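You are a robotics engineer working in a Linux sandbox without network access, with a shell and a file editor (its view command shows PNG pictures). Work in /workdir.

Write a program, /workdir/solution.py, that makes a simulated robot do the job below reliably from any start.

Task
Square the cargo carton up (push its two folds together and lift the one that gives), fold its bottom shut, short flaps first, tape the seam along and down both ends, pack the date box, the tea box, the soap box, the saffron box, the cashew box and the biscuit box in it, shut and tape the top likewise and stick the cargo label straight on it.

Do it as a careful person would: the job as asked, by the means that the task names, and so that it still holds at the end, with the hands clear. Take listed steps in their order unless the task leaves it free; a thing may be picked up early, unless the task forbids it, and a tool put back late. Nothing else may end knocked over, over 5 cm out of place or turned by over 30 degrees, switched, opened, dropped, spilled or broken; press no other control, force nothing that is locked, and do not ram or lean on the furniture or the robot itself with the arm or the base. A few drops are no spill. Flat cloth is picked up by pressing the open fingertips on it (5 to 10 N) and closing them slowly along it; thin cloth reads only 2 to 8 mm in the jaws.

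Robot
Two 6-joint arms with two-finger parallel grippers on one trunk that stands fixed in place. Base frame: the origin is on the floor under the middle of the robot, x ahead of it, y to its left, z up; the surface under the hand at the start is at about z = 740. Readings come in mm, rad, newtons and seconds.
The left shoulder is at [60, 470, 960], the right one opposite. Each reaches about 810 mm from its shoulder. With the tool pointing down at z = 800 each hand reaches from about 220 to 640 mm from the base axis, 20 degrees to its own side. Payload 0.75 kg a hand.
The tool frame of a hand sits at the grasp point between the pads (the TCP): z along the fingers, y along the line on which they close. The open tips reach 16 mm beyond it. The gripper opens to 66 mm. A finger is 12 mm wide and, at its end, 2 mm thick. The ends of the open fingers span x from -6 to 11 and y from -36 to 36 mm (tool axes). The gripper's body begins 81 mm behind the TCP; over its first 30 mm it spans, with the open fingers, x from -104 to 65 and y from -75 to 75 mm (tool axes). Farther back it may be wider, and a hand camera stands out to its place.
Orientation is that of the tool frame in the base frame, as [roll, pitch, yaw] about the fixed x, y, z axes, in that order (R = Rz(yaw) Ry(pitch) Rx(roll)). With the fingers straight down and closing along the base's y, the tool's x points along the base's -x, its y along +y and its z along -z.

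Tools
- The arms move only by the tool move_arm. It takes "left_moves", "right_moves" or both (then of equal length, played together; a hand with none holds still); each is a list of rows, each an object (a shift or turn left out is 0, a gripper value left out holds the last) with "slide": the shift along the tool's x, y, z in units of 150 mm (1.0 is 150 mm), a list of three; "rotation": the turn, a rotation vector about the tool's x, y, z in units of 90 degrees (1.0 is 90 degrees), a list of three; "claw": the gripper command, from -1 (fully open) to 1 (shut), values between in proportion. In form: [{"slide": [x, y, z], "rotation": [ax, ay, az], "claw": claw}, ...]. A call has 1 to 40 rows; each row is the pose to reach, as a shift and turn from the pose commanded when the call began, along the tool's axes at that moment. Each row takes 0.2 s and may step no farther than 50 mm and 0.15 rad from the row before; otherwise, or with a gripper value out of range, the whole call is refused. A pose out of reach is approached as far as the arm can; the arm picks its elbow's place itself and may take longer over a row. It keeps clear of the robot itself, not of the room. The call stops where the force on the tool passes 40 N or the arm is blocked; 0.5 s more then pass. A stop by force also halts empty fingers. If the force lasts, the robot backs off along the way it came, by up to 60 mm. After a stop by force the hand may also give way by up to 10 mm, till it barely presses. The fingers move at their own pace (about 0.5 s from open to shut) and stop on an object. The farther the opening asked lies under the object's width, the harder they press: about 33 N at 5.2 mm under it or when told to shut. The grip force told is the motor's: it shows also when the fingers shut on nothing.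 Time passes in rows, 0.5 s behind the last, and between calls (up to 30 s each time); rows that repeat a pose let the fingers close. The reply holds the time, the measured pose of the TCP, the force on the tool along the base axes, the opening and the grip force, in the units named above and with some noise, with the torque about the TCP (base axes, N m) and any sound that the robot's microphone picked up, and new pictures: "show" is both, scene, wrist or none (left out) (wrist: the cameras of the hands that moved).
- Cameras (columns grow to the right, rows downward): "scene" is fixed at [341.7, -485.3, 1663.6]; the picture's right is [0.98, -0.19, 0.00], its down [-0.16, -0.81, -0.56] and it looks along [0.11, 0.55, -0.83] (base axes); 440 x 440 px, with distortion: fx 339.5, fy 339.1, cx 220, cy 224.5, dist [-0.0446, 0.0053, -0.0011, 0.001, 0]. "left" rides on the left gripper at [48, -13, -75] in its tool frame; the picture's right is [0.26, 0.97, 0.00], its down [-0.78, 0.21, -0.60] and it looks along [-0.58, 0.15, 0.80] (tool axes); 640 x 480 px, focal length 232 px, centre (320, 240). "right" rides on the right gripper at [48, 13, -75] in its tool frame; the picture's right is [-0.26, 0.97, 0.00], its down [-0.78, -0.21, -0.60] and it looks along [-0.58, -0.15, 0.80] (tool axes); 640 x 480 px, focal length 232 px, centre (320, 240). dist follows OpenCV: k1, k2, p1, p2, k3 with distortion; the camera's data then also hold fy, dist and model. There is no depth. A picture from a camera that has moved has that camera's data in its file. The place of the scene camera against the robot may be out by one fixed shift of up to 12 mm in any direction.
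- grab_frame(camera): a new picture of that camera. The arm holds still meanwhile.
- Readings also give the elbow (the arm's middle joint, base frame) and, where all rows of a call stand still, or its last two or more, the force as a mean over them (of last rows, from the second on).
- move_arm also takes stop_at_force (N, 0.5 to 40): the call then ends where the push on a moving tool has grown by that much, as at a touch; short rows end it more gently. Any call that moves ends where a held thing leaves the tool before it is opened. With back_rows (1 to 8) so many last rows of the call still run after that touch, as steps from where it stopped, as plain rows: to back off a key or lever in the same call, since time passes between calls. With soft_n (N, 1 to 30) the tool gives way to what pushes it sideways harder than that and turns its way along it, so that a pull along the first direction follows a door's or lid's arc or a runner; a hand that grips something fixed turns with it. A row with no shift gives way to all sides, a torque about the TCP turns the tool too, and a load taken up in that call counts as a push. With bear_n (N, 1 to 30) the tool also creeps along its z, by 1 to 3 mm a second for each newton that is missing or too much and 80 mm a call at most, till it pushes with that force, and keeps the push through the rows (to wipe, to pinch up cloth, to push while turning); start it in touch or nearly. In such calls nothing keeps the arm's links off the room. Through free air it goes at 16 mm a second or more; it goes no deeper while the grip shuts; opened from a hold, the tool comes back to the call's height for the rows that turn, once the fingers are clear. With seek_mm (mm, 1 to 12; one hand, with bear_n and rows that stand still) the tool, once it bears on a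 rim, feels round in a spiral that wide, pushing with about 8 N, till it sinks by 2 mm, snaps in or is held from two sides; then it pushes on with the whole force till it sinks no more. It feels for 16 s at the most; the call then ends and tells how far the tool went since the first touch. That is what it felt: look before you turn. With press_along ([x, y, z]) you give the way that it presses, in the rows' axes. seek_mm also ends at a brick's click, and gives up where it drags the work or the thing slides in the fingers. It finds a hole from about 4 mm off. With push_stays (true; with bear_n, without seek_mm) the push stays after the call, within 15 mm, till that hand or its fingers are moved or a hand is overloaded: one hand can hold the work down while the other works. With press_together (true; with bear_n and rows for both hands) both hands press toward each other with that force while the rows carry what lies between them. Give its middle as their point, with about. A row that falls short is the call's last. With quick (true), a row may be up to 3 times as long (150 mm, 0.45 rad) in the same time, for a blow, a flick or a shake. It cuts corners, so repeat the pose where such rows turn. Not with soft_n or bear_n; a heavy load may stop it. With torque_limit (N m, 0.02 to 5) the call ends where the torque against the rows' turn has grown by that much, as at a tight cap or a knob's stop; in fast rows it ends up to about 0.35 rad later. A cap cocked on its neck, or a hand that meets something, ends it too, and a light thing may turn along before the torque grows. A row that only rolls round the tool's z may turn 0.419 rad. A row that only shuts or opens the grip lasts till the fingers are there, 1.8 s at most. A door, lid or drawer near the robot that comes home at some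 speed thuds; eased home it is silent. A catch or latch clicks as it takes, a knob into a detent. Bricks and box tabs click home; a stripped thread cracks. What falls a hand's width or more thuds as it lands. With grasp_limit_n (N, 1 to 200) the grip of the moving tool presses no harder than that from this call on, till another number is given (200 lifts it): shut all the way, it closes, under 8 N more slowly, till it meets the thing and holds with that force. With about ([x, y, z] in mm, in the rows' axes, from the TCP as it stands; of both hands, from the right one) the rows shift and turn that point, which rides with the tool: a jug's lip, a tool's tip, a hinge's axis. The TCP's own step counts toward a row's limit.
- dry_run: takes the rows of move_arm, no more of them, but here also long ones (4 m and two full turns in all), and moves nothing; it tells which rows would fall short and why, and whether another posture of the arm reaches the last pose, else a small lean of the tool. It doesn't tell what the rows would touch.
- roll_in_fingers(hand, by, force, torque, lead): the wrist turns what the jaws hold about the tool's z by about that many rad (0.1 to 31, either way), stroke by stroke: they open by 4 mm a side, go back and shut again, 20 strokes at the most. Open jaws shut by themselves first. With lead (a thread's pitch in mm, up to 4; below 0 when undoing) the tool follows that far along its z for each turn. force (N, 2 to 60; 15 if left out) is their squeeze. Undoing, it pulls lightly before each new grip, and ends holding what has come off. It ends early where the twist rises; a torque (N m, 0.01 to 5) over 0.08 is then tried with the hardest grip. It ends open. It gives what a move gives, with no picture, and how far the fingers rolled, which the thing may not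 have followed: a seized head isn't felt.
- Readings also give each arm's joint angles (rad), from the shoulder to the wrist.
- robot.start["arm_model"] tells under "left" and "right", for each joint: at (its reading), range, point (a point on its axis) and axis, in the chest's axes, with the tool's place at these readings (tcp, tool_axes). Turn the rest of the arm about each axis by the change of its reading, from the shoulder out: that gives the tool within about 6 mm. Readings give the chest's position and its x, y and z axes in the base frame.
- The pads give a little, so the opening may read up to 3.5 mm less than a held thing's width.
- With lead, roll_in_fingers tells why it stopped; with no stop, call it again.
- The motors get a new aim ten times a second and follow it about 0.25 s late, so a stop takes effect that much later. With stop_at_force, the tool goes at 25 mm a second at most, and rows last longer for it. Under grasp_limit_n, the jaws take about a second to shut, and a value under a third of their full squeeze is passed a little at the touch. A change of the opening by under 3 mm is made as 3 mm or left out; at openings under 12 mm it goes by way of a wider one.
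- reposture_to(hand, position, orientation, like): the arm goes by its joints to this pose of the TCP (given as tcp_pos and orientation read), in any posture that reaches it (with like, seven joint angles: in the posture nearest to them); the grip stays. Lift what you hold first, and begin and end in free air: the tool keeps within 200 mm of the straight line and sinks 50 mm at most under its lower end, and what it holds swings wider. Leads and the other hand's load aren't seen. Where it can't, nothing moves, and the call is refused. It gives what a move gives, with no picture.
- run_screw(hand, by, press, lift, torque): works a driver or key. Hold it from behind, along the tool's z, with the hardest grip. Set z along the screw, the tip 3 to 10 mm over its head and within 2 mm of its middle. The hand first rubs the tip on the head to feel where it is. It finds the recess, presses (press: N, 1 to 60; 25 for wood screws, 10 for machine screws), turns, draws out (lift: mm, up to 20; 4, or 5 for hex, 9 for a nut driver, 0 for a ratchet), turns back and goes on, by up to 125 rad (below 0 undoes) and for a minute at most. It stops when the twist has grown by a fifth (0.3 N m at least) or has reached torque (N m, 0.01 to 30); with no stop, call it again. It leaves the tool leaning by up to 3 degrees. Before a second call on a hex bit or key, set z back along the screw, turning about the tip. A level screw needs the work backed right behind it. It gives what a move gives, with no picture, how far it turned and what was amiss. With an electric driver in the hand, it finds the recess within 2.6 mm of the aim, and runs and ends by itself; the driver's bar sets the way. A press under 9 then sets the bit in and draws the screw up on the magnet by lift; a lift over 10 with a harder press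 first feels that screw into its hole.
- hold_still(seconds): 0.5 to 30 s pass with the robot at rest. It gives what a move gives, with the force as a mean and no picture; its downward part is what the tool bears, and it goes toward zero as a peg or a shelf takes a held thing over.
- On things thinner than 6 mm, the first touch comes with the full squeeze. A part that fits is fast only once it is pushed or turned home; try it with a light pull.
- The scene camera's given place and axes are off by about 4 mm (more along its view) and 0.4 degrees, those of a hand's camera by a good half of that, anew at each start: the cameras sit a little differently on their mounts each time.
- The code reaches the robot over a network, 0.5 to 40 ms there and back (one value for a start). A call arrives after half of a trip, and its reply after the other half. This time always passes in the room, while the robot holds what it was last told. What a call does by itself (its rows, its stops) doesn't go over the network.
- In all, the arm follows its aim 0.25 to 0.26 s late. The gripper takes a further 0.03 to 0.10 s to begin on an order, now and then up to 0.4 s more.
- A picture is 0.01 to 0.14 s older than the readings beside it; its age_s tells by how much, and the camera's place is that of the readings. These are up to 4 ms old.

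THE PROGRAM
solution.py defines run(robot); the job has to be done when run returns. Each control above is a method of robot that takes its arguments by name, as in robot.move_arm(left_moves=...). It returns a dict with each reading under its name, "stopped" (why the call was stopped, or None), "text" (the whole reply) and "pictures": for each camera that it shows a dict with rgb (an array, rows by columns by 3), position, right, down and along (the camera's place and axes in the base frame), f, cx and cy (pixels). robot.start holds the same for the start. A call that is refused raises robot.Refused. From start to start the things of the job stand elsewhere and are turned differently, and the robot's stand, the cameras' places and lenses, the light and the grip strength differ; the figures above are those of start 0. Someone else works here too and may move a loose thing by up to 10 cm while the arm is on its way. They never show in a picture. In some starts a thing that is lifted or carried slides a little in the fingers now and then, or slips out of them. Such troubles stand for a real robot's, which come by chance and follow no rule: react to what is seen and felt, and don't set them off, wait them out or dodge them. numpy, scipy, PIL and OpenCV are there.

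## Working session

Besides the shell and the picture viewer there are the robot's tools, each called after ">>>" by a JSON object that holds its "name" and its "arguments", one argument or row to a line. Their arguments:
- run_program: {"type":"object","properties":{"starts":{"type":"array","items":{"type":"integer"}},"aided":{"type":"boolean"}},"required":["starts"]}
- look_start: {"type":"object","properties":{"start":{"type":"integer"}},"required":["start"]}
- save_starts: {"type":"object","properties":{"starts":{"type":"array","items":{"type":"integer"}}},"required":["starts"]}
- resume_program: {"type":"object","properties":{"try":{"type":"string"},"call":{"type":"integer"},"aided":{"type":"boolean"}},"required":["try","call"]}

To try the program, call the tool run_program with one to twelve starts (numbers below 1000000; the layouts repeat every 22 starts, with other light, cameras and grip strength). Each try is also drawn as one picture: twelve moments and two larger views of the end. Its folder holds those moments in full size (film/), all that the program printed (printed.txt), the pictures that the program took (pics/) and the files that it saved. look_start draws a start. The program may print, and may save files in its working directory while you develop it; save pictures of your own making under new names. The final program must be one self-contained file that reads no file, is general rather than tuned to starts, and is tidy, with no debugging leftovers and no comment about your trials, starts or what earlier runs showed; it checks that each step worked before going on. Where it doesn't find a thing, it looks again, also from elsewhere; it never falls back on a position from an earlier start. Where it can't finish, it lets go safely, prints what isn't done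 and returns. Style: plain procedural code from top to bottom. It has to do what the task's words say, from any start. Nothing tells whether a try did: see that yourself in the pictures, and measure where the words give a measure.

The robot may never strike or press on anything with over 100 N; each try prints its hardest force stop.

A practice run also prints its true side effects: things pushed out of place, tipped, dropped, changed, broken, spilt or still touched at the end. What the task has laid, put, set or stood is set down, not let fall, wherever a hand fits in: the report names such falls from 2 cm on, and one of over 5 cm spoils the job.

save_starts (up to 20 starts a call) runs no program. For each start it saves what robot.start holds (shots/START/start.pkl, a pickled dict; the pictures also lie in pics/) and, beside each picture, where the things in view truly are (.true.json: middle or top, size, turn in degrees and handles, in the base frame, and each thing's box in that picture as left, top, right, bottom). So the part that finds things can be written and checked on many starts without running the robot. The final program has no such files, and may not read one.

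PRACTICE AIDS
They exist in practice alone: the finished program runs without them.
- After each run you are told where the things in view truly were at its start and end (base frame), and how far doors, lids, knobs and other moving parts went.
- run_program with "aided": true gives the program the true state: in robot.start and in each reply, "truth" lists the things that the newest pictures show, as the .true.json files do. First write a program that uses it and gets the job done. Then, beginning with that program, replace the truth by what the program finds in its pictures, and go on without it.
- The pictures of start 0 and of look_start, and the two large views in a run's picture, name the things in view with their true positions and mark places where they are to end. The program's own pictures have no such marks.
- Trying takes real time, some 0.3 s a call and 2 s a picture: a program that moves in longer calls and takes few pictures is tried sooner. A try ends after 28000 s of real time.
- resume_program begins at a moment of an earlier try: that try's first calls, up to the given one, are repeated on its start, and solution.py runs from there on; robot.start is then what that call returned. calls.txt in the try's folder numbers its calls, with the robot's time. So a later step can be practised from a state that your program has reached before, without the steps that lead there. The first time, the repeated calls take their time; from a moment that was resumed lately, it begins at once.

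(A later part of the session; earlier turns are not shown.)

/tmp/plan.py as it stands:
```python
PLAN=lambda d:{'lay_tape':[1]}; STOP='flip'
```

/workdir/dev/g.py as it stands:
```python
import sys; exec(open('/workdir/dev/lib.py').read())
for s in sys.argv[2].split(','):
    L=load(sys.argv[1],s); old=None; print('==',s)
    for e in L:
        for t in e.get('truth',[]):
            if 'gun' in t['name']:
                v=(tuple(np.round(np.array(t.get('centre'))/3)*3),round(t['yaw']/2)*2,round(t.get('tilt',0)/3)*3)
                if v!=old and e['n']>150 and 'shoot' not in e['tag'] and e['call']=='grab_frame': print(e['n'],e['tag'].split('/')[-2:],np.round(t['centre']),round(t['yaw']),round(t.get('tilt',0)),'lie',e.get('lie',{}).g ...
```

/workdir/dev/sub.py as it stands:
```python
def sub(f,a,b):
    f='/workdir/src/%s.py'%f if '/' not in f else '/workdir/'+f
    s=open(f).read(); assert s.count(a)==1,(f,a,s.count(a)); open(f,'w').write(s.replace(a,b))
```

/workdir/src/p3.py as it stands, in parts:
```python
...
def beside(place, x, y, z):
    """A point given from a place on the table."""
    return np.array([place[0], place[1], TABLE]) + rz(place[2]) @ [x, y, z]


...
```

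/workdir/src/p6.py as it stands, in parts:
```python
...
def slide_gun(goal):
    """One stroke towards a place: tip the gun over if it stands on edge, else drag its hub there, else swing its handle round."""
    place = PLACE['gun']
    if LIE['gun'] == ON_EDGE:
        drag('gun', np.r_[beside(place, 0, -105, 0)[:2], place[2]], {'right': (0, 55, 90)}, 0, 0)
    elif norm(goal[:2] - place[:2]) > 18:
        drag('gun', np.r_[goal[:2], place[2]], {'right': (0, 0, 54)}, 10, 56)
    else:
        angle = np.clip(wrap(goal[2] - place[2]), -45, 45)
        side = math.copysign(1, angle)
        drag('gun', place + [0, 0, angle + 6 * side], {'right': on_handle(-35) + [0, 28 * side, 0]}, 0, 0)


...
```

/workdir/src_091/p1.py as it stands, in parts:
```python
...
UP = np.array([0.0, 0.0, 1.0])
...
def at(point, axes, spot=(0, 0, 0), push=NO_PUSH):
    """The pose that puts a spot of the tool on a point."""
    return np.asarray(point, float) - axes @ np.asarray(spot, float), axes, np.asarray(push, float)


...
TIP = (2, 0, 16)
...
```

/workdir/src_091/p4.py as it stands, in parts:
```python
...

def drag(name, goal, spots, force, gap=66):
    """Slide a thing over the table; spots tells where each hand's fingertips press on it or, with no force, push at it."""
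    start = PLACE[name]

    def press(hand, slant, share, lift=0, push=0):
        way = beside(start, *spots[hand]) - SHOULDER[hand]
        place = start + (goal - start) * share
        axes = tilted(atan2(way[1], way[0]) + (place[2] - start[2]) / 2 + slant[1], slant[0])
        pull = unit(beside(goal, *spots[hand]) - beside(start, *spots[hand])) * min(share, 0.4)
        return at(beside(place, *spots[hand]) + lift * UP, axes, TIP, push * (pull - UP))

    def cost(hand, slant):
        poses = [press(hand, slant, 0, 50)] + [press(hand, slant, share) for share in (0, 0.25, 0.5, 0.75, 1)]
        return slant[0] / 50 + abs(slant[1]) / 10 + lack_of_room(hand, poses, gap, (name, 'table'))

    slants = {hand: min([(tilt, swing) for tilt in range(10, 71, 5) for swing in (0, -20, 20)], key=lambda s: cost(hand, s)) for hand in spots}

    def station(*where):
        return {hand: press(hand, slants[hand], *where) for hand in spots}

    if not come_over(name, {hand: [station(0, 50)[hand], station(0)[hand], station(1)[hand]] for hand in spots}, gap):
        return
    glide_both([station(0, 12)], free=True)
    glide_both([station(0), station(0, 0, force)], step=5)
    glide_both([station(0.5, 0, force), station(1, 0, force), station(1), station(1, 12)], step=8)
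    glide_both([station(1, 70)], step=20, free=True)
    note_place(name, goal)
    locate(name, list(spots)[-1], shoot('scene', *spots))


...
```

>>> {"name": "run_program", "arguments": {
  "starts": [80,81,84,85,88],
  "aided": true
}}

```text
start 80: the program ran to its end; ended at 875 s after 352 calls; force stops 0; side effects: none; picture: runs/093_start80/film.png
truly, at the start (base frame, mm): cargo carton middle [513.0, 170.0, 742.0], turned -89.0 degrees; date box middle [296.0, 331.0, 758.0], turned 13.0 degrees; cargo carton inside top [468.0, 170.0, 828.0], turned -89.0 degrees; tea box middle [477.0, 539.0, 760.0], turned -108.0 degrees; soap box middle [312.0, 448.0, 755.0], turned 37.0 degrees; saffron box middle [417.0, 385.0, 751.0], turned -177.0 degrees; cashew box middle [555.0, 346.0, 759.0], turned 10.0 degrees; biscuit box middle [633.0, 425.0, 757.0], turned 176.0 degrees; cargo label middle [312.0, -309.0, 815.0], turned -67.0 degrees; cargo carton back bottom flap middle [421.0, -1.0, 752.0], turned to 0.0 degrees (shut 90.0, open 0.0); cargo carton front bottom flap middle [419.0, 169.0, 742.0], turned to 0.0 degrees (shut 90.0, open 0.0); cargo carton back wall middle [515.0, 1.0, 752.0], turned to 178.0 degrees (shut 90.0, open 0.0); cargo carton left bottom flap middle [423.0, 205.0, 749.0], turned to 0.0 degrees (shut 90.0, open 0.0); label feeder middle [336.0, -298.0, 777.0], turned -67.0 degrees; cargo carton left wall middle [513.0, 206.0, 749.0], turned to 2.0 degrees (shut 90.0, open 0.0); cargo carton back top flap middle [609.0, 2.0, 752.0], turned to 0.0 degrees (shut 90.0, open 0.0)
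truly, at the end (base frame, mm): cargo carton middle [348.0, -107.0, 876.0], turned -32.0 degrees; date box middle [296.0, 331.0, 758.0], turned 13.0 degrees; cargo carton inside top [394.0, -33.0, 921.0], turned -32.0 degrees; tea box middle [477.0, 539.0, 760.0], turned -108.0 degrees; soap box middle [312.0, 448.0, 755.0], turned 37.0 degrees; saffron box middle [417.0, 385.0, 751.0], turned -177.0 degrees; cashew box middle [555.0, 346.0, 759.0], turned 10.0 degrees; biscuit box middle [633.0, 425.0, 757.0], turned 176.0 degrees; cargo label middle [312.0, -309.0, 815.0], turned -67.0 degrees; cargo carton right bottom flap middle [464.0, -75.0, 923.0], turned to 90.0 degrees (shut 90.0, open 0.0); cargo carton right wall middle [500.0, -99.0, 876.0], turned to 87.7 degrees (shut 90.0, open 0.0); cargo carton front bottom flap middle [371.0, -70.0, 927.0], turned to 90.2 degrees (shut 90.0, open 0.0); cargo carton back bottom flap middle [423.0, 1.0, 927.0], turned to 90.3 degrees (shut 90.0, open 0.0); cargo carton right top flap middle [500.0, -99.0, 787.0], turned to -0.0 degrees (shut 90.0, open 0.0); red tape gun middle [532.0, -321.0, 769.0], turned 74.0 degrees; cargo carton back wall middle [445.0, 37.0, 876.0], turned to 92.3 degrees (shut 90.0, open 0.0)
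truly, parts that move: cargo carton back bottom flap turns from 90 (shut) to 0 (open) degrees: 0 at the start, -2.6 to 90.3 on the way, 90.3 at the end; cargo carton front bottom flap turns from 90 (shut) to 0 (open) degrees: 0 at the start, -1.5 to 90.3 on the way, 90.2 at the end; cargo carton back wall turns from 90 (shut) to 0 (open) degrees: 178 at the start, 45 to 178 on the way, 92.3 at the end; cargo carton left bottom flap turns from 90 (shut) to 0 (open) degrees: 0 at the start, 0 to 110.1 on the way, 90 at the end; cargo carton left wall turns from 90 (shut) to 0 (open) degrees: 2 at the start, 2 to 109.3 on the way, 87.7 at the end; cargo carton back top flap turns from 90 (shut) to 0 (open) degrees: 0 at the start, -1.9 to 0.3 on the way, 0.3 at the end; cargo carton left top flap turns from 90 (shut) to 0 (open) degrees: 0 at the start, 0 to 0 on the way, 0 at the end; cargo carton right bottom flap turns from 90 (shut) to 0 (open) degrees: -0 at the start, -0 to 111.2 on the way, 90 at the end
Taping is broken off, as the tape gun slipped.

start 81: the program ran to its end; ended at 818 s after 272 calls; force stops 0; side effects: none; picture: runs/093_start81/film.png
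truly, at the start (base frame, mm): cargo carton middle [370.0, 135.0, 742.0], turned -90.0 degrees; date box middle [543.0, 393.0, 758.0], turned -116.0 degrees; cargo carton inside top [325.0, 135.0, 828.0], turned -90.0 degrees; tea box middle [430.0, 392.0, 760.0], turned 12.0 degrees; soap box middle [392.0, 303.0, 755.0], turned -179.0 degrees; saffron box middle [273.0, 359.0, 751.0], turned 15.0 degrees; cashew box middle [484.0, 522.0, 759.0], turned -122.0 degrees; biscuit box middle [263.0, 542.0, 757.0], turned -77.0 degrees; cargo label middle [270.0, -265.0, 815.0], turned -90.0 degrees; cargo carton back bottom flap middle [276.0, -35.0, 752.0], turned to 0.0 degrees (shut 90.0, open 0.0); cargo carton front bottom flap middle [276.0, 135.0, 742.0], turned to 0.0 degrees (shut 90.0, open 0.0); cargo carton left bottom flap middle [280.0, 170.0, 749.0], turned to 0.0 degrees (shut 90.0, open 0.0); cargo carton back wall middle [370.0, -35.0, 752.0], turned to 178.0 degrees (shut 90.0, open 0.0); cargo carton left wall middle [370.0, 170.0, 749.0], turned to 2.0 degrees (shut 90.0, open 0.0); cargo carton back top flap middle [464.0, -35.0, 752.0], turned to 0.0 degrees (shut 90.0, open 0.0); cargo carton front top flap middle [464.0, 135.0, 742.0], turned to 0.0 degrees (shut 90.0, open 0.0)
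truly, at the end (base frame, mm): cargo carton middle [332.0, -111.0, 876.0], turned -33.0 degrees; date box middle [543.0, 393.0, 758.0], turned -116.0 degrees; cargo carton inside top [379.0, -37.0, 921.0], turned -33.0 degrees; tea box middle [430.0, 392.0, 760.0], turned 12.0 degrees; soap box middle [392.0, 303.0, 755.0], turned -179.0 degrees; saffron box middle [273.0, 359.0, 751.0], turned 15.0 degrees; cashew box middle [484.0, 522.0, 759.0], turned -122.0 degrees; biscuit box middle [263.0, 542.0, 757.0], turned -77.0 degrees; cargo label middle [270.0, -265.0, 815.0], turned -90.0 degrees; label feeder middle [296.0, -265.0, 777.0], turned -90.0 degrees; cargo carton front bottom flap middle [350.0, -81.0, 953.0], turned to 53.1 degrees (shut 90.0, open 0.0); cargo carton right bottom flap middle [448.0, -80.0, 924.0], turned to 88.9 degrees (shut 90.0, open 0.0); cargo carton right wall middle [484.0, -105.0, 876.0], turned to 87.8 degrees (shut 90.0, open 0.0); cargo carton front top flap middle [333.0, -109.0, 783.0], turned to 1.7 degrees (shut 90.0, open 0.0); cargo carton left wall middle [279.0, 27.0, 876.0], turned to 87.8 degrees (shut 90.0, open 0.0); cargo carton left bottom flap middle [314.0, 2.0, 924.0], turned to 88.9 degrees (shut 90.0, open 0.0)
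truly, parts that move: cargo carton back bottom flap turns from 90 (shut) to 0 (open) degrees: 0 at the start, -2.6 to 90.3 on the way, 53.1 at the end; cargo carton front bottom flap turns from 90 (shut) to 0 (open) degrees: 0 at the start, -1.5 to 90.3 on the way, 53.1 at the end; cargo carton left bottom flap turns from 90 (shut) to 0 (open) degrees: 0 at the start, 0 to 113.4 on the way, 88.9 at the end; cargo carton back wall turns from 90 (shut) to 0 (open) degrees: 178 at the start, 45 to 178 on the way, 92.2 at the end; cargo carton left wall turns from 90 (shut) to 0 (open) degrees: 2 at the start, 2 to 109.9 on the way, 87.8 at the end; cargo carton back top flap turns from 90 (shut) to 0 (open) degrees: 0 at the start, -1 to 0 on the way, -1 at the end; cargo carton front top flap turns from 90 (shut) to 0 (open) degrees: 0 at the start, 0 to 6.8 on the way, 1.7 at the end; cargo carton left top flap turns from 90 (shut) to 0 (open) degrees: 0 at the start, 0 to 0 on the way, 0 at the end
Taping is broken off, as the tape gun slipped.
Stopped, as a pose is out of the right arm's reach. Not done: tape1, flip, pack, slide, shut2, tape2, label, home.

start 84: the program ran to its end; ended at 685 s after 289 calls; force stops 0; side effects: none; picture: runs/093_start84/film.png
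truly, at the start (base frame, mm): cargo carton middle [383.0, 102.0, 742.0], turned -86.0 degrees; date box middle [331.0, 334.0, 758.0], turned 96.0 degrees; cargo carton inside top [339.0, 99.0, 828.0], turned -86.0 degrees; tea box middle [611.0, 442.0, 760.0], turned 66.0 degrees; soap box middle [308.0, 450.0, 755.0], turned -153.0 degrees; saffron box middle [509.0, 341.0, 751.0], turned -74.0 degrees; cashew box middle [619.0, 306.0, 759.0], turned 99.0 degrees; biscuit box middle [453.0, 475.0, 757.0], turned -20.0 degrees; cargo label middle [292.0, -286.0, 815.0], turned -101.0 degrees; cargo carton back bottom flap middle [300.0, -74.0, 752.0], turned to 0.0 degrees (shut 90.0, open 0.0); cargo carton front bottom flap middle [289.0, 96.0, 742.0], turned to 0.0 degrees (shut 90.0, open 0.0); cargo carton left bottom flap middle [291.0, 131.0, 749.0], turned to 0.0 degrees (shut 90.0, open 0.0); cargo carton back wall middle [394.0, -68.0, 752.0], turned to 178.0 degrees (shut 90.0, open 0.0); cargo carton left wall middle [381.0, 137.0, 749.0], turned to 2.0 degrees (shut 90.0, open 0.0); cargo carton back top flap middle [488.0, -62.0, 752.0], turned to 0.0 degrees (shut 90.0, open 0.0); cargo carton front top flap middle [477.0, 108.0, 742.0], turned to 0.0 degrees (shut 90.0, open 0.0)
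truly, at the end (base frame, mm): cargo carton middle [316.0, -92.0, 876.0], turned -35.0 degrees; date box middle [331.0, 334.0, 758.0], turned 96.0 degrees; cargo carton inside top [366.0, -21.0, 921.0], turned -35.0 degrees; tea box middle [611.0, 442.0, 760.0], turned 66.0 degrees; soap box middle [308.0, 450.0, 755.0], turned -153.0 degrees; saffron box middle [509.0, 341.0, 751.0], turned -74.0 degrees; cashew box middle [619.0, 306.0, 759.0], turned 99.0 degrees; biscuit box middle [453.0, 475.0, 757.0], turned -20.0 degrees; cargo label middle [292.0, -286.0, 815.0], turned -101.0 degrees; cargo carton right wall middle [468.0, -93.0, 876.0], turned to 87.8 degrees (shut 90.0, open 0.0); cargo carton right bottom flap middle [434.0, -67.0, 923.0], turned to 90.0 degrees (shut 90.0, open 0.0); cargo carton front bottom flap middle [341.0, -57.0, 927.0], turned to 90.2 degrees (shut 90.0, open 0.0); cargo carton right top flap middle [468.0, -93.0, 787.0], turned to 0.3 degrees (shut 90.0, open 0.0); cargo carton back bottom flap middle [396.0, 11.0, 927.0], turned to 90.3 degrees (shut 90.0, open 0.0); label feeder middle [318.0, -291.0, 777.0], turned -101.0 degrees; red tape gun middle [524.0, -393.0, 769.0], turned 89.0 degrees
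truly, parts that move: cargo carton back bottom flap turns from 90 (shut) to 0 (open) degrees: 0 at the start, -2.7 to 90.3 on the way, 90.3 at the end; cargo carton front bottom flap turns from 90 (shut) to 0 (open) degrees: 0 at the start, -1.5 to 90.3 on the way, 90.2 at the end; cargo carton left bottom flap turns from 90 (shut) to 0 (open) degrees: 0 at the start, 0 to 110.6 on the way, 90 at the end; cargo carton back wall turns from 90 (shut) to 0 (open) degrees: 178 at the start, 45 to 178 on the way, 92.2 at the end; cargo carton left wall turns from 90 (shut) to 0 (open) degrees: 2 at the start, 2 to 109.2 on the way, 87.8 at the end; cargo carton back top flap turns from 90 (shut) to 0 (open) degrees: 0 at the start, -3.9 to 0 on the way, -0.3 at the end; cargo carton front top flap turns from 90 (shut) to 0 (open) degrees: 0 at the start, 0 to 8.1 on the way, 1.4 at the end; cargo carton left top flap turns from 90 (shut) to 0 (open) degrees: 0 at the start, 0 to 0 on the way, 0 at the end
Taping is broken off, as the tape gun slipped.

start 85: the program ran to its end; ended at 703 s after 310 calls; force stops 2, the hardest at 42 N; side effects: none; picture: runs/093_start85/film.png
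truly, at the start (base frame, mm): cargo carton middle [431.0, 49.0, 742.0], turned -86.0 degrees; date box middle [582.0, 430.0, 758.0], turned 165.0 degrees; cargo carton inside top [387.0, 46.0, 828.0], turned -86.0 degrees; tea box middle [388.0, 330.0, 760.0], turned 153.0 degrees; soap box middle [521.0, 283.0, 755.0], turned -1.0 degrees; saffron box middle [428.0, 425.0, 751.0], turned 74.0 degrees; cashew box middle [697.0, 258.0, 759.0], turned 9.0 degrees; biscuit box middle [639.0, 337.0, 757.0], turned 15.0 degrees; cargo label middle [377.0, -334.0, 815.0], turned -95.0 degrees; cargo carton front bottom flap middle [338.0, 42.0, 742.0], turned to 0.0 degrees (shut 90.0, open 0.0); cargo carton left bottom flap middle [339.0, 78.0, 749.0], turned to 0.0 degrees (shut 90.0, open 0.0); cargo carton back bottom flap middle [350.0, -127.0, 752.0], turned to 0.0 degrees (shut 90.0, open 0.0); cargo carton left wall middle [429.0, 84.0, 749.0], turned to 2.0 degrees (shut 90.0, open 0.0); cargo carton back wall middle [444.0, -120.0, 752.0], turned to 178.0 degrees (shut 90.0, open 0.0); cargo carton right wall middle [446.0, -155.0, 745.0], turned to 2.0 degrees (shut 90.0, open 0.0); cargo carton front top flap middle [525.0, 56.0, 742.0], turned to 0.0 degrees (shut 90.0, open 0.0)
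truly, at the end (base frame, mm): cargo carton middle [340.0, -110.0, 876.0], turned -32.0 degrees; date box middle [582.0, 430.0, 758.0], turned 165.0 degrees; cargo carton inside top [387.0, -37.0, 921.0], turned -32.0 degrees; tea box middle [388.0, 330.0, 760.0], turned 153.0 degrees; soap box middle [521.0, 283.0, 755.0], turned -1.0 degrees; saffron box middle [428.0, 425.0, 751.0], turned 74.0 degrees; cashew box middle [697.0, 258.0, 759.0], turned 9.0 degrees; biscuit box middle [639.0, 337.0, 757.0], turned 15.0 degrees; cargo label middle [377.0, -334.0, 815.0], turned -95.0 degrees; cargo carton right wall middle [492.0, -104.0, 876.0], turned to 87.8 degrees (shut 90.0, open 0.0); cargo carton right bottom flap middle [457.0, -80.0, 923.0], turned to 90.0 degrees (shut 90.0, open 0.0); cargo carton front bottom flap middle [363.0, -74.0, 927.0], turned to 90.2 degrees (shut 90.0, open 0.0); cargo carton right top flap middle [492.0, -104.0, 787.0], turned to 0.1 degrees (shut 90.0, open 0.0); cargo carton back bottom flap middle [416.0, -4.0, 927.0], turned to 90.3 degrees (shut 90.0, open 0.0); label feeder middle [403.0, -336.0, 777.0], turned -95.0 degrees; cargo carton back wall middle [439.0, 33.0, 876.0], turned to 92.2 degrees (shut 90.0, open 0.0)
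truly, parts that move: cargo carton front bottom flap turns from 90 (shut) to 0 (open) degrees: 0 at the start, -1.5 to 90.3 on the way, 90.2 at the end; cargo carton left bottom flap turns from 90 (shut) to 0 (open) degrees: 0 at the start, 0 to 113 on the way, 90 at the end; cargo carton back bottom flap turns from 90 (shut) to 0 (open) degrees: 0 at the start, -2.7 to 90.3 on the way, 90.3 at the end; cargo carton left wall turns from 90 (shut) to 0 (open) degrees: 2 at the start, 2 to 107.9 on the way, 87.8 at the end; cargo carton back wall turns from 90 (shut) to 0 (open) degrees: 178 at the start, 45 to 178 on the way, 92.2 at the end; cargo carton right wall turns from 90 (shut) to 0 (open) degrees: 2 at the start, 2 to 135 on the way, 87.8 at the end; cargo carton front top flap turns from 90 (shut) to 0 (open) degrees: 0 at the start, 0 to 2.3 on the way, 0.3 at the end; cargo carton left top flap turns from 90 (shut) to 0 (open) degrees: 0 at the start, 0 to 0 on the way, 0 at the end
Taping is broken off, as the tape gun slipped.

start 88: the program ran to its end; ended at 469 s after 216 calls; force stops 0; side effects: none; picture: runs/093_start88/film.png
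truly, at the start (base frame, mm): cargo carton middle [427.0, 107.0, 742.0], turned -73.0 degrees; date box middle [347.0, 339.0, 758.0], turned -76.0 degrees; cargo carton inside top [385.0, 94.0, 828.0], turned -73.0 degrees; tea box middle [352.0, 494.0, 760.0], turned -90.0 degrees; soap box middle [657.0, 161.0, 755.0], turned 98.0 degrees; saffron box middle [480.0, 331.0, 751.0], turned -47.0 degrees; cashew box middle [605.0, 279.0, 759.0], turned 175.0 degrees; biscuit box middle [533.0, 547.0, 757.0], turned 87.0 degrees; cargo label middle [360.0, -310.0, 815.0], turned -65.0 degrees; cargo carton front bottom flap middle [338.0, 80.0, 742.0], turned to 0.0 degrees (shut 90.0, open 0.0); cargo carton left bottom flap middle [331.0, 115.0, 749.0], turned to 0.0 degrees (shut 90.0, open 0.0); cargo carton back bottom flap middle [387.0, -83.0, 752.0], turned to 0.0 degrees (shut 90.0, open 0.0); cargo carton left wall middle [417.0, 141.0, 749.0], turned to 2.0 degrees (shut 90.0, open 0.0); cargo carton back wall middle [477.0, -55.0, 752.0], turned to 178.0 degrees (shut 90.0, open 0.0); cargo carton left top flap middle [503.0, 167.0, 749.0], turned to 0.0 degrees (shut 90.0, open 0.0); cargo carton front top flap middle [517.0, 135.0, 742.0], turned to 0.0 degrees (shut 90.0, open 0.0)
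truly, at the end (base frame, mm): cargo carton middle [334.0, -105.0, 876.0], turned -33.0 degrees; date box middle [347.0, 339.0, 758.0], turned -76.0 degrees; cargo carton inside top [381.0, -32.0, 921.0], turned -33.0 degrees; tea box middle [352.0, 494.0, 760.0], turned -90.0 degrees; soap box middle [657.0, 161.0, 755.0], turned 98.0 degrees; saffron box middle [480.0, 331.0, 751.0], turned -47.0 degrees; cashew box middle [605.0, 279.0, 759.0], turned 175.0 degrees; biscuit box middle [533.0, 547.0, 757.0], turned 87.0 degrees; cargo label middle [360.0, -310.0, 815.0], turned -65.0 degrees; label feeder middle [383.0, -299.0, 777.0], turned -65.0 degrees; cargo carton front bottom flap middle [353.0, -76.0, 953.0], turned to 53.1 degrees (shut 90.0, open 0.0); cargo carton right bottom flap middle [451.0, -75.0, 924.0], turned to 88.9 degrees (shut 90.0, open 0.0); cargo carton right wall middle [486.0, -100.0, 876.0], turned to 87.8 degrees (shut 90.0, open 0.0); cargo carton front top flap middle [335.0, -104.0, 783.0], turned to 2.2 degrees (shut 90.0, open 0.0); cargo carton left wall middle [281.0, 32.0, 876.0], turned to 87.8 degrees (shut 90.0, open 0.0); cargo carton left bottom flap middle [317.0, 7.0, 924.0], turned to 88.9 degrees (shut 90.0, open 0.0)
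truly, parts that move: cargo carton front bottom flap turns from 90 (shut) to 0 (open) degrees: 0 at the start, -1.5 to 90.3 on the way, 53.1 at the end; cargo carton left bottom flap turns from 90 (shut) to 0 (open) degrees: 0 at the start, 0 to 113.2 on the way, 88.9 at the end; cargo carton back bottom flap turns from 90 (shut) to 0 (open) degrees: 0 at the start, -2.5 to 90.3 on the way, 53.1 at the end; cargo carton left wall turns from 90 (shut) to 0 (open) degrees: 2 at the start, 2 to 135 on the way, 87.8 at the end; cargo carton back wall turns from 90 (shut) to 0 (open) degrees: 178 at the start, 45 to 178 on the way, 92.2 at the end; cargo carton left top flap turns from 90 (shut) to 0 (open) degrees: 0 at the start, 0 to 0 on the way, 0 at the end; cargo carton front top flap turns from 90 (shut) to 0 (open) degrees: 0 at the start, 0 to 7.2 on the way, 2.2 at the end; cargo carton back top flap turns from 90 (shut) to 0 (open) degrees: 0 at the start, -2.2 to 0.1 on the way, -0.5 at the end
Taping is broken off, as the tape gun slipped.
Stopped, as a pose is out of the right arm's reach. Not done: tape1, flip, pack, slide, shut2, tape2, label, home.
```

```bash
cd /workdir; for n in 80 81 85 88; do echo == $n; grep -E 'DROP|NEED|!!|locate gun|drag gun|tape ' runs/093_start$n/out.txt | cut -c1-150 | sed -n '1,26p'; done; python3 dev/g.py 093 81,88 | cut -c1-100
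```

```text
== 80
152 !! lay_tape/travel/emulate:2129 None heard: thud
154 !! DROP lay_tape/travel/emulate:2130 15 31 [ 586.5 -313.7 1057.7]
154 NEED tape_seam/lay_tape/need:2031 the tape gun slipped
163 locate gun [ 583.6 -392.2  108. ] off inf err [16.6 12.   0. ] calls 2
181 tape False [0.0, 0.0, 0.0, 0.0, 0.0, 0.0, 0.01, 0.0, 0.0]
181 drag gun [ 583.6 -392.2  108. ] [ 683.4 -359.7  108. ]
184 locate gun [ 584.8 -392.1  108.3] off 1 err [18.3 12.5  0.3] calls 0
190 locate gun [ 658.7 -376.2   86.6] off 37 err [20.8  4.4 -0.4] calls 0
190 drag gun [ 658.7 -376.2   86.6] [ 763.5 -382.4   86.6]
193 locate gun [ 657.6 -376.    86.8] off 1 err [20.3  4.7 -0.2] calls 0
199 locate gun [ 730.2 -388.3   64.7] off 40 err [19.  -7.7 -0.3] calls 0
199 drag gun [ 730.2 -388.3   64.7] [ 825.2 -433.1   64.7]
202 locate gun [ 728.2 -387.7   65.2] off 2 err [18.  -7.3  0.2] calls 0
208 locate gun [ 807.3 -444.8   50.4] off inf err [-9.9  4.  -2.6] calls 0
208 drag gun [ 807.3 -444.8   50.4] [ 747.3 -424.8   50.4]
211 locate gun [ 804.5 -437.9   50.2] off 7 err [-13.   11.1  -2.8] calls 0
217 locate gun [ 810.2 -444.9   51. ] off 66 err [-8.7  6.2 -1. ] calls 0
217 drag gun [ 810.2 -444.9   51. ] [ 750.2 -424.9   51. ]
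220 locate gun [ 808.8 -440.2   50. ] off 5 err [-12.2  12.   -2. ] calls 0
226 locate gun [ 812.9 -448.9   50.8] off 67 err [-10.5   5.5  -1.2] calls 0
226 drag gun [ 812.9 -448.9   50.8] [ 752.9 -408.9   50.8]
231 locate gun [ 816.4 -451.5   51.2] off 4 err [-6.1  2.4 -0.8] calls 2
240 locate gun [ 815.  -452.4   55.1] off 76 err [-4.7  1.9  0.1] calls 2
240 drag gun [ 815.  -452.4   55.1] [ 775.  -452.4   55.1]
245 locate gun [ 815.8 -451.5   54.6] off 1 err [-4.9  3.3 -0.4] calls 2
254 locate gun [ 816.3 -451.6   55. ] off 41 err [-4.5  2.8  0. ] calls 2
== 81
51 locate gun [ 525.6 -331.    80.9] off inf err [7.2 6.1 0.9] calls 0
154 !! lay_tape/travel/emulate:2129 None heard: thud
156 !! DROP lay_tape/travel/emulate:2130 23 29 [ 588.4 -274.  1112.9]
156 NEED tape_seam/lay_tape/need:2031 the tape gun slipped
165 locate gun [ 676.5 -417.5  119.5] off inf err [25.2 18.3  0.5] calls 2
183 tape False [0.0, 0.0, 0.0, 0.0, 0.0, 0.0, 0.0, 0.0, 0.0]
183 drag gun [ 676.5 -417.5  119.5] [ 767.9 -365.9  119.5]
186 locate gun [ 676.6 -416.3  119.6] off 1 err [25.6 19.8  0.6] calls 0
192 drag gun [ 800.1 -362.8   95.5] [ 700.1 -362.8   95.5]
197 locate gun [ 800.6 -363.9   95.9] off 1 err [ 4.   5.2 -0.1] calls 2
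204 locate gun [ 804.  -362.7   95.8] off 104 err [2.1 6.3 0.8] calls 0
204 drag gun [ 804.  -362.7   95.8] [ 704.  -362.7   95.8]
209 locate gun [ 806.7 -363.1   94.7] off 3 err [ 2.5  5.3 -0.3] calls 2
216 locate gun [ 808.5 -362.9   95.7] off 105 err [2.3 6.  0.7] calls 0
216 drag gun [ 808.5 -362.9   95.7] [ 708.5 -362.9   95.7]
221 locate gun [ 811.  -362.4   94.9] off 3 err [ 3.1  6.  -0.1] calls 2
230 locate gun [ 813.8 -362.    95.4] off 105 err [3.  6.7 1.4] calls 2
230 drag gun [ 813.8 -362.    95.4] [ 713.8 -342.    95.4]
235 locate gun [ 813.3 -363.    95.4] off 1 err [2.5 5.8 1.4] calls 2
242 locate gun [ 818.  -360.4   94.7] off 106 err [0.9 8.  0.7] calls 0
242 drag gun [ 818.  -360.4   94.7] [ 718.  -320.4   94.7]
247 locate gun [ 822.  -361.7   93.9] off 4 err [ 3.   6.  -0.1] calls 2
254 locate gun [ 820.6 -360.9   96.1] off 110 err [1.4 7.4 2.1] calls 0
254 drag gun [ 820.6 -360.9   96.1] [ 700.6 -360.9   96.1]
259 locate gun [ 827.5 -361.1   93.7] off 7 err [ 3.3  5.6 -0.3] calls 2
266 locate gun [ 827.4 -361.6   94.9] off 127 err [0.7 5.8 1.9] calls 0
== 85
51 locate gun [ 644.7 -409.    81.1] off inf err [11.7  4.8  1.1] calls 0
140 drag gun [ 644.7 -409.    81.1] [ 624.7 -409.    81.1]
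143 locate gun [ 638.7 -410.2   81.5] off 6 err [6.6 3.7 1.5] calls 0
149 locate gun [ 621.1 -409.6   76.7] off 6 err [6.5 4.1 0.7] calls 0
152 locate gun [ 621.1 -410.6   76.7] off 1 err [6.3 3.1 0.7] calls 0
162 !! DROP lay_tape/travel/emulate:2130 19 29 [ 610.6 -250.8 1033.2]
162 NEED tape_seam/lay_tape/need:2031 the tape gun slipped
169 locate gun [ 673.8 -255.7  159.1] off inf err [ 6.3 26.7  1.1] calls 0
187 tape False [0.0, 0.0, 0.0, 0.0, 0.0, 0.0, 0.0, 0.0, 0.0]
187 drag gun [ 673.8 -255.7  159.1] [ 711.3 -157.6  159.1]
190 locate gun [ 674.7 -254.3  158.6] off 2 err [ 7.1 27.2  0.6] calls 0
196 drag gun [ 676.7 -223.8  120.1] [ 556.7 -223.8  120.1]
205 locate gun [ 571.2 -213.7  138.2] off 25 err [-0.7  2.   0.2] calls 0
205 drag gun [ 571.2 -213.7  138.2] [ 551.2 -213.7  138.2]
214 drag gun [ 552.4 -213.6  137.7] [ 552.4 -213.6   86.7]
219 locate gun [ 552.2 -213.9  138.4] off 1 err [-0.4  3.4  0.4] calls 2
226 locate gun [ 610.4 -206.3   63.2] off 63 err [4.9 3.6 0.2] calls 0
226 drag gun [ 610.4 -206.3   63.2] [ 550.4 -206.3   63.2]
235 drag gun [ 551.3 -206.6   60. ] [ 551.3 -226.6   60. ]
244 locate gun [ 552.5 -228.9   59.6] off 3 err [6.3 3.4 0.6] calls 0
244 drag gun [ 552.5 -228.9   59.6] [ 552.5 -228.9   80.6]
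247 locate gun [ 553.5 -229.    59.9] off 1 err [8.  3.1 0.9] calls 0
248 !! slide_gun/drag/drag:1093 stopped in row 4 (right hand): the force on the tool passed its limit at 41 N (the readings are from after the stop); 
249 !! slide_gun/drag/drag:1094 stopped in row 8 (right hand): the force on the tool passed its limit at 42 N (the readings are from after the stop); 
253 locate gun [ 530.4 -218.8   83.6] off 24 err [5.1 5.5 0.6] calls 0
268 see lay_tape [390.  -37.6 876.8] 146 skew 1 [88 55 87 52] moved 6 err [ 0.6 -0.2  0.8] -0.6 true wall [88.1] tilt 90 fb53 lb89 bb53 rb89
== 88
142 drag gun [ 716.3 -355.4   92.2] [ 656.3 -355.4   92.2]
151 locate gun [ 656.6 -358.1   86.2] off 7 err [-3.8  2.9  0.2] calls 0
151 drag gun [ 656.6 -358.1   86.2] [ 616.6 -358.1   86.2]
160 locate gun [ 622.8 -359.8   74.4] off 13 err [-2.8  3.1  0.4] calls 0
171 !! lay_tape/travel/emulate:2129 None heard: thud
173 !! DROP lay_tape/travel/emulate:2130 16 29 [ 618.3 -329.1 1042.9]
173 NEED tape_seam/lay_tape/need:2031 the tape gun slipped
180 locate gun [ 673.  -407.9  127.6] off inf err [13.7 14.6 -0.4] calls 0
198 tape False [0.0, 0.0, 0.0, 0.0, 0.0, 0.0, 0.03, 0.0, 0.0]
198 drag gun [ 673.  -407.9  127.6] [ 756.2 -343.8  127.6]
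203 locate gun [ 671.2 -406.6  127.9] off 2 err [12.3 16.4 -0.1] calls 2
210 drag gun [ 823.9 -343.6  103.4] [ 683.9 -343.6  103.4]
210 NEED travel/travel/need:2031 a pose is out of the right arm's reach
== 81
152 ['see_gun', 'see_gun:1485'] [ 522. -371.  905.] 80 14 lie None
165 ['look_at', 'look:605'] [ 690. -451.  789.] 119 90 lie None
191 ['drag', 'drag:1098'] [ 808. -401.  769.] 96 0 lie None
203 ['drag', 'drag:1098'] [ 814. -401.  769.] 95 0 lie None
215 ['drag', 'drag:1098'] [ 819. -400.  769.] 95 0 lie None
227 ['drag', 'drag:1098'] [ 824. -400.  769.] 94 0 lie None
241 ['drag', 'drag:1098'] [ 830. -399.  769.] 94 0 lie None
253 ['drag', 'drag:1098'] [ 835. -399.  769.] 94 0 lie None
265 ['drag', 'drag:1098'] [ 841. -399.  769.] 93 0 lie None
== 88
151 ['drag', 'drag:1098'] [ 661. -390.  769.] 86 0 lie None
159 ['drag', 'drag:1098'] [ 619. -393.  769.] 74 0 lie None
169 ['see_gun', 'see_gun:1485'] [ 617. -393.  910.] 75 4 lie None
179 ['tape_seam', 'put_gun_down:1547'] [ 692. -429.  789.] 128 90 lie None
209 ['drag', 'drag:1098'] [ 837. -371.  769.] 103 0 lie None
```

```bash
cd /workdir; cat > /tmp/e.py <<'E'
exec(open('/workdir/dev/sub.py').read())
sub('p3','def drag(name, goal, spots, force, gap=66):','def drag(name, goal, spots, force, gap=66, rise=0):')
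sub('p3',"return at(beside(place, *spots[hand]) + lift * UP, axes, TIP, push * (pull - UP))","return at(beside(place, *spots[hand]) + (lift + rise * share) * UP, axes, TIP, push * (pull - UP))")
sub('p6',"np.r_[beside(place, 0, -105, 0)[:2], place[2]], {'right': (0, 55, 90)}, 0, 0)","np.r_[beside(place, 0, -85, 0)[:2], place[2]], {'right': (0, 48, 58)}, 0, 0, 65)")
E
grep -n "^def drag" src/*.py; sed -i 's/def drag(name, goal, spots, force, gap=66):/def drag(name, goal, spots, force, gap=66):/' src/p4.py; sed -i "s/sub('p3'/sub('p4'/" /tmp/e.py; python3 /tmp/e.py;  dev/b.sh "SHOW={}" dev/x2.py /tmp/plan.py; cat src/p7.py src/p8.py src/p9.py
```

```text
src/p4.py:7:def drag(name, goal, spots, force, gap=66):
# ---------------------------------------------------------------- turning the carton over and packing it

DIAGONAL = 29.0   # from the seam to the line through two upright edges
# the quarters of the carton: place along it, side, the hand's lean along it and the grasp's offset from the box's middle
SLOTS = [(55, 1, 0, -9), (55, -1, 0, -9), (-48, 1, 27, 8), (-48, -1, 27, 8)]


def on_edge(hand, middle, azimuth, pitch, roll, over=0, force=0, back=0):
    """Open fingers round an upright edge of the carton, which has turned by over about the line between the hands."""
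    line = rz(azimuth)[:, 0]
    inwards = line * MIRROR[hand]
    axes = turn(-line * over) @ turn(np.cross(UP, inwards) * pitch) @ frame(inwards, UP) @ rz(roll)
    return at(middle - inwards * (123 + back), axes, TIP, force * inwards)


def turn_over():
    """Hold the carton between two opposite edges and stand it on its taped bottom."""
    goal = free_place(*PACK_PLACE)

    def station(z, over, pitches, force=0, back=0):
        start = np.r_[CARTON['middle'][:2], heading(CARTON['axes']) % 360 - DIAGONAL]
        x, y, azimuth = start + (goal + [0, 0, DIAGONAL] - start) * over / 180
        return {hand: on_edge(hand, np.array([x, y, z]), azimuth, pitch, roll, over, force, back)
                for hand, pitch, roll in zip(HANDS, pitches, (168, 0))}

    def swing():
        return [station(932, over, (0, (45 if over < 90 else -25) * cos(over) ** 2), 9) for over in range(0, 181, 5)]

    high, low, first, last = ON_FLAPS - 32, ON_BOTTOM + 32, (15, 45), (-38, -35)
    for hand in HANDS:
        way = [station(880, 0, first, 0, 65), station(high, 0, first)] + swing()[::3] + [station(low, 180, last)]
        travel(hand, *[poses[hand] for poses in way], gap=66)
    see_carton()
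    glide_both([station(high, 0, first, 0, 45)], free=True)
    glide_both([station(high, 0, first, 0, 12)], step=10, free=True)
    glide_both([station(high, 0, first), station(high, 0, first, 9)], step=3)
    need(max(missed(hand) for hand in HANDS) < 14, 'the hands do not meet the carton\'s edges')
    glide_both([station(870, 0, first, 9)], step=5)
    glide_both(swing(), step=8)
    glide_both([station(890, 180, (-10, -35), 9), station(low + 21, 180, last, 9)], step=8)
    glide_both([station(low, 180, last, 9)], step=4)
    glide_both([station(low + 2, 180, last), station(low + 4, 180, last, 0, 15), station(low + 36, 180, last, 0, 60)], step=6)
    note_carton(middle=np.r_[goal[:2], ON_BOTTOM], axes=rz(goal[2]), skew=0, upper=(0,) * 4, lower=(90,) * 4)
    see_carton()


def slide_carton():
    """Slide the upright carton between two opposite edges to where it can be shut and taped."""
    goal = free_place(*WORK_PLACE)

    def station(share, z, force=0, back=0):
        start = np.r_[CARTON['middle'][:2], heading(CARTON['axes']) % 360]
        x, y, angle = start + (goal - start) * share
        return {hand: on_edge(hand, np.array([x, y, z]), angle - DIAGONAL, pitch, 180, 0, force, back) for hand, pitch in zip(HANDS, (30, 59))}

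    for _ in range(3):
        if off_from(goal) < 16:
            return
        for hand in HANDS:
            travel(hand, station(0, 860, 0, 65)[hand], *[station(k / 10, 820)[hand] for k in range(11)], gap=66)
        see_carton()
        glide_both([station(0, 820, 0, 45)], free=True)
        glide_both([station(0, 820, 0, 12)], step=10, free=True)
        glide_both([station(0, 820), station(0, 820, 8)], step=3)
        glide_both([station(k / 20, 820, 8) for k in range(1, 21)])
        glide_both([station(1, 820), station(1, 822, 0, 15), station(1, 865, 0, 60)], step=6)
        note_carton(middle=np.r_[goal[:2], ON_BOTTOM], axes=rz(goal[2]))
        see_carton()
    need(off_from(goal) < 25, 'the carton does not stand where it can be shut')


def size_of(name):
    """Length, width and height of a box as it lies, and the height of its grasp."""
    length, width, height = 2 * THINGS[name][LIE[name]][0][0][2]
    return length, width, height, height - 3 if height > 25 else height + 1


def box_grasp(name, slot, place, across, lift=0):
    return at(beside(place, slot[3], 0, size_of(name)[3] + lift), rz(place[2]) @ rx(across) @ ry(slot[2]) @ DOWN)


def best_grasp(name, slot, place):
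    """Cost, half turn and sideways lean of the easiest grasp of a box."""
    best = (np.inf, 0, 0)
    for across in (0, 5, -5, 10, -10, 15, -15, 20, -20):
        for half_turn in (0, 180) if abs(across) / 2 < best[0] else ():
            poses = [box_grasp(name, slot, place + [0, 0, half_turn], across, lift) for lift in (70, 0)]
            cost = abs(across) / 2 + lack_of_room('left', poses, 66, (name, 'table'), 8) + min(best_run('left', poses)[0], 20) / 2
            best = min(best, (cost, half_turn, across))
    return best


def take_box(name, slot):
    """Take a box by its long sides, after sliding it if the hand cannot get at it."""
    for _ in range(8):
        place, (length, width, height, level) = PLACE[name], size_of(name)
        cost, half_turn, across = best_grasp(name, slot, place)
        if cost > 24:
            goal = better_place(name, place, lambda goal: best_grasp(name, slot, goal)[0], (-30, 0, 30))
            if best_grasp(name, slot, goal)[0] < cost - 5:
                drag(name, goal, {'left': (0, 0, height)}, 5, min(24, width - 12))
                continue
        if not come_over(name, {'left': [box_grasp(name, slot, place + [0, 0, half_turn], across, lift) for lift in (70, 20, 0)]}, 66):
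            continue
        place = PLACE[name] + [0, 0, half_turn]
        hold = box_grasp(name, slot, place, across)
        glide('left', moved(hold, 28 * UP), free=True)
        glide('left', hold, step=8)
        grip('left', 0, grasp_limit_n=12)
        if abs(gap_of('left') - width) < 8:
            axes, ARM['left']['taken'] = (ry(slot[2]) @ DOWN).T, hold
            carry('left', [(*(axes @ [x - slot[3], 0, height / 2 - level]), 32) for x in (20 - length / 2, 0, length / 2 - 20)], 1.0)
            clear_of_stand = moved(hold, [max(0, 300 - place[0]) / 2, 0, 90])
            if glide('left', moved(hold, 20 * UP), step=6) and glide('left', clear_of_stand) and gap_of('left') > width - 8:
                del ROOM[name]
                return
            carry('left')
        grip('left', 66)
        glide('left', moved(hold, 90 * UP), free=True)
    need(False, 'the %s box cannot be picked up' % name)


def lay_box(name, slot, base):
    """Lower the held box past the flaps onto base, leaning the hand so that it fits in. Tells whether the box got there."""
    (x, side, along, offset), (_, width, _, level) = slot, size_of(name)
    y = side * min(29 + base / 6, 35)
    across = 0.6 * y
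    floor = TABLE + 7.5 + base + level * cos(across) + width / 2 * sin(abs(across))

    def spot(y, z, share=1.0):
        return at(on_top(x + offset, y, z - on_top(0, 0, 0)[2]), CARTON['axes'] @ rx(share * across) @ ry(along) @ DOWN)

    if not travel('left', moved(spot(0, 995, 0), (215 - x) * CARTON['axes'][:, 0]), spot(0, 995, 0), spot(y, 900), spot(y, floor)):
        return False
    see_carton()
    if not glide('left', spot(0, 995, 0), spot(5 * side, 960, 0.2), step=20, free=True) or gap_of('left') < width - 8:
        return False
    low = min(floor + 22, 848)
    if glide('left', spot(y + 8 * side, 900), spot(y + 8 * side, 868), spot(y - 6 * side, 848), spot(y - 6 * side, low), step=10):
        glide('left', spot(y, floor + 12), spot(y, floor), step=4)
    held = gap_of('left') > width - 8
    carry('left')
    grip('left', min(66, width + 14))
    glide('left', spot(y - side, max(floor + 25, pose_of('left')[0][2])), spot(y, 880), spot(0, 965, 0), step=15, free=True)
    return held


def look_inside(name, bases):
    """For each quarter of the carton, how much of it shows the box's colour."""
    travel('left', at(on_top(35, 0, 125), lean(0, 0)), gap=66)
    views = shoot('left')
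    return np.array([share_of(views, (name,), points_of([block(on_top(x, 42 * side, base - 68), CARTON['axes'], (45, 32, 0))], (0,), 14))
                     for (x, side, _, _), base in zip(SLOTS, bases)])


def pack():
    """Lay each box in the lowest quarter. One that slips is picked up again, unless it has fallen in."""
    park('right')
    bases = np.zeros(len(SLOTS))
    for name in BOXES:
        for attempt in range(4):
            need(attempt < 3, 'the %s box keeps slipping' % name)
            number = np.flatnonzero(bases <= bases.min() + 8)[0]
            take_box(name, SLOTS[number])
            laid = lay_box(name, SLOTS[number], bases[number])
            carry('left')
            under_hand = np.r_[pose_of('left')[0][:2], PLACE[name][2]]
            shares = look_inside(name, bases)
            if laid:
                bases[number] += size_of(name)[2]
                break
            if shares.max() > 0.1:
                bases[shares > 0.4 * shares.max()] += BOXES[name][2] + 6
                break
            note_place(name, under_hand)
            locate(name, 'left')
    grip('left', 66, grasp_limit_n=200)


# ---------------------------------------------------------------- the label

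LABEL_ACROSS = 42   # from the seam to the label's middle


def label_hold(middle, axes, pitch, bend, gap, shift=(0, 0, 0), lie=(0, 0, 0)):
    """The lower finger under the label's near third, which is bent up by an angle; lie is its shift and turn in the fingers."""
    way = axes @ ry(pitch)[:, 0]
    tool = frame(way, np.cross(UP, way))
    point = middle + axes @ (np.array([-19 - 38 * cos(bend), 0, 38 * sin(bend)]) + shift)
    return at(point, tool @ ry(-lie[2]), (2 + lie[0], -gap / 2 * np.sign(tool[2, 1]), 2 + lie[1]))


def on_feeder(pitch, bend, gap, shift=(0, 0, 0)):
    return label_hold(beside(PLACE['label'], 0, 0, LABEL_HEIGHT), rz(PLACE['label'][2]), pitch, bend, gap, shift)


def label_approach(pitch):
    return [on_feeder(pitch, 0, 66, shift) for shift in ((-16, 0, 45), (-8 - 14 * cos(pitch), 0, 0), (0, 0, 0))]


def label_peel(pitch):
    return [on_feeder(pitch, pitch, 0, shift) for shift in ((0, 0, 0), (8, 0, 15), (14, 0, 35), (14, 0, 70), (14, 0, 110), (14, 0, 150))]


def label_cost(pitch):
    run = best_run('right', label_approach(pitch) + label_peel(pitch))[1]
    return pitch / 5 + (1000 if run is None else strain(run)) + lack_of_room('right', label_approach(pitch)[:2] + [on_feeder(pitch, pitch, 16)], 66, ('label',), 16)


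def take_label():
    """Scoop up the end of the label that stands out from the feeder, pinch it and peel the label off."""
    for _ in range(5):
        pitch = min(range(55, 76, 5), key=label_cost)
        if not come_over('label', {'right': label_approach(pitch) + label_peel(pitch)}, 66):
            continue
        glide('right', label_approach(pitch)[1], step=8, free=True)
        settle('right')
        glide('right', label_approach(pitch)[2], step=5)
        bends = list(range(5, pitch + 1, 5)) + [pitch] * 5
        gaps = list(np.interp(bends[:-5], [0, pitch], [66, 16])) + [10, 5, 0, 0, 0]
        play({'right': [on_feeder(pitch, bend, gap) for bend, gap in zip(bends, gaps)]}, {'right': gaps})
        ARM['right']['taken'] = aim_of('right')
        glide('right', *label_peel(pitch)[1:], step=6)
        carry('right', [(0, 0, 25, 42), (0, 0, 70, 42)])
        return
    need(False, 'the label cannot be picked up')


def over_carton(shift, lie=(0, 0, 0), gap=0):
    return label_hold(on_top(0, LABEL_ACROSS, 0), CARTON['axes'], 40, 40, gap, shift, lie)


def see_label():
    """The shift and turn of the label in the right hand's fingers, or None if it is not there."""
    point, axes, _ = pose_of('right')

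    def model(values):
        edge, own, blocks = point + axes @ [2 + values[0], 0, 2 + values[1]], axes @ ry(values[2]), []
        for bend in (0, *values[3:]):
            own = own @ rx(bend)
            blocks.append(block(edge + 19 * own[:, 2], own, (38, 0.2, 19)))
            edge = edge + 38 * own[:, 2]
        return blocks

    for eye in ((150, 0, 190), (110, -90, 210)):
        views = look('left', on_top(*eye), on_top(0, LABEL_ACROSS, 60), CARTON['axes'][:, 1])
        values = fit(views, model, np.zeros(5), [8, 8, 8, 15, 15], white_on_rest, (40, 20, 10, 4), 4.0)
        if agreement(views, model(values), white_on_rest, 4.0) > 0.6:
            return values[:3]
    return None


def dab(x, z, down=0):
    return at(on_top(x, LABEL_ACROSS - 3, z), lean(44, -10, 180), (4, 0, 16), -down * UP)


def stick_label(lie):
    """Lay the label along the seam, press its far end down, draw the fingers out and press all of it."""
    see_carton()
    glide('right', over_carton((10, 0, 75), lie), free=True)
    settle('right')
    glide('right', *[over_carton((z / 6, 0, z), lie) for z in (60, 36, 12, 2)], step=5)
    travel('left', dab(55, 50), dab(48, 0), gap=36)
    glide('left', dab(44, 10), dab(44, 0), dab(44, 0, 7), step=5)
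    carry('right')
    gaps = [4, 8, 12, 14, 14]
    play({'right': [over_carton((0, 0, 2), lie, gap) for gap in gaps]}, {'right': gaps})
    pose = aim_of('right')
    glide('right', moved(pose, -50 * pose[1][:, 2] - 15 * CARTON['axes'][:, 0]), step=4)
    glide('right', moved(aim_of('right'), [0, -90, 50]), free=True)
    park('right')
    glide('left', dab(44, 0), dab(44, 18), step=6)
    for x in (15, -10, -30, -48):
        glide('left', dab(x + 6, 30), dab(x, 8), dab(x, 0), dab(x, 0, 8), dab(x, 0, 8), dab(x, 0), dab(x, 30), step=6)


def check_label():
    views = look('left', on_top(60, 0, 220), on_top(0, 20, 0), CARTON['axes'][:, 0])
    see_carton()
    lying_on_top = [block((0, 0, on_top(0, 0, 0.5)[2] - TABLE), np.eye(3), LABEL[0][2])]
    score, place = find(views, lying_on_top, ('white',), 0.3, white_on_rest, range(0, 180, 10),
                        np.r_[on_top(0, LABEL_ACROSS, 0)[:2], heading(CARTON['axes'])])
    need(score > 0.6, 'the label is not seen flat on the carton')
    need(abs(wrap(place[2] - heading(CARTON['axes']), 180)) < 8, 'the label sticks askew')


def label_carton():
    for _ in range(3):
        take_label()
        travel('right', over_carton((10, 0, 75)), over_carton((0, 0, 2)))
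        lie = see_label()
        if lie is not None:
            stick_label(lie)
            check_label()
            return
        carry('right')
    need(False, 'the label does not stay in the fingers')


# ---------------------------------------------------------------- the job

def let_go():
    """Put back what the hands hold, open them and draw them away."""
    for hand in HANDS:
        try:
            resync(hand)
            if len(ARM[hand]['held']):
                travel(hand, moved(ARM[hand]['taken'], 80 * UP), ARM[hand]['taken'])
                glide(hand, ARM[hand]['taken'], step=6)
            carry(hand)
            grip(hand, min(66, gap_of(hand) + 20))
            draw_back(hand)
            park(hand)
        except Exception as trouble:
            print('The %s hand is not drawn away: %s' % (hand, trouble))


STEPS = [('finding the things', survey), ('squaring the carton', square), ('standing it bottom up', stand_up),
         ('shutting the bottom', shut_flaps), ('taping the bottom', tape_seam), ('turning it over', turn_over),
         ('packing', pack), ('turning it for shutting', slide_carton), ('shutting the top', shut_flaps), ('taping the top', tape_seam),
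         ('labelling', label_carton), ('putting the tape gun back', return_gun)]


def run(robot):
    LINK.update(robot=robot, reply=robot.start)
    for number, (_, step) in enumerate(STEPS):
        try:
            step()
        except Exception as trouble:
            print('Stopped, as %s. Not done: %s.' % (trouble, ', '.join(name for name, _ in STEPS[number:])))
            let_go()
            return
    for hand in HANDS:
        park(hand)
    print('The carton is packed, taped and labelled.')
```

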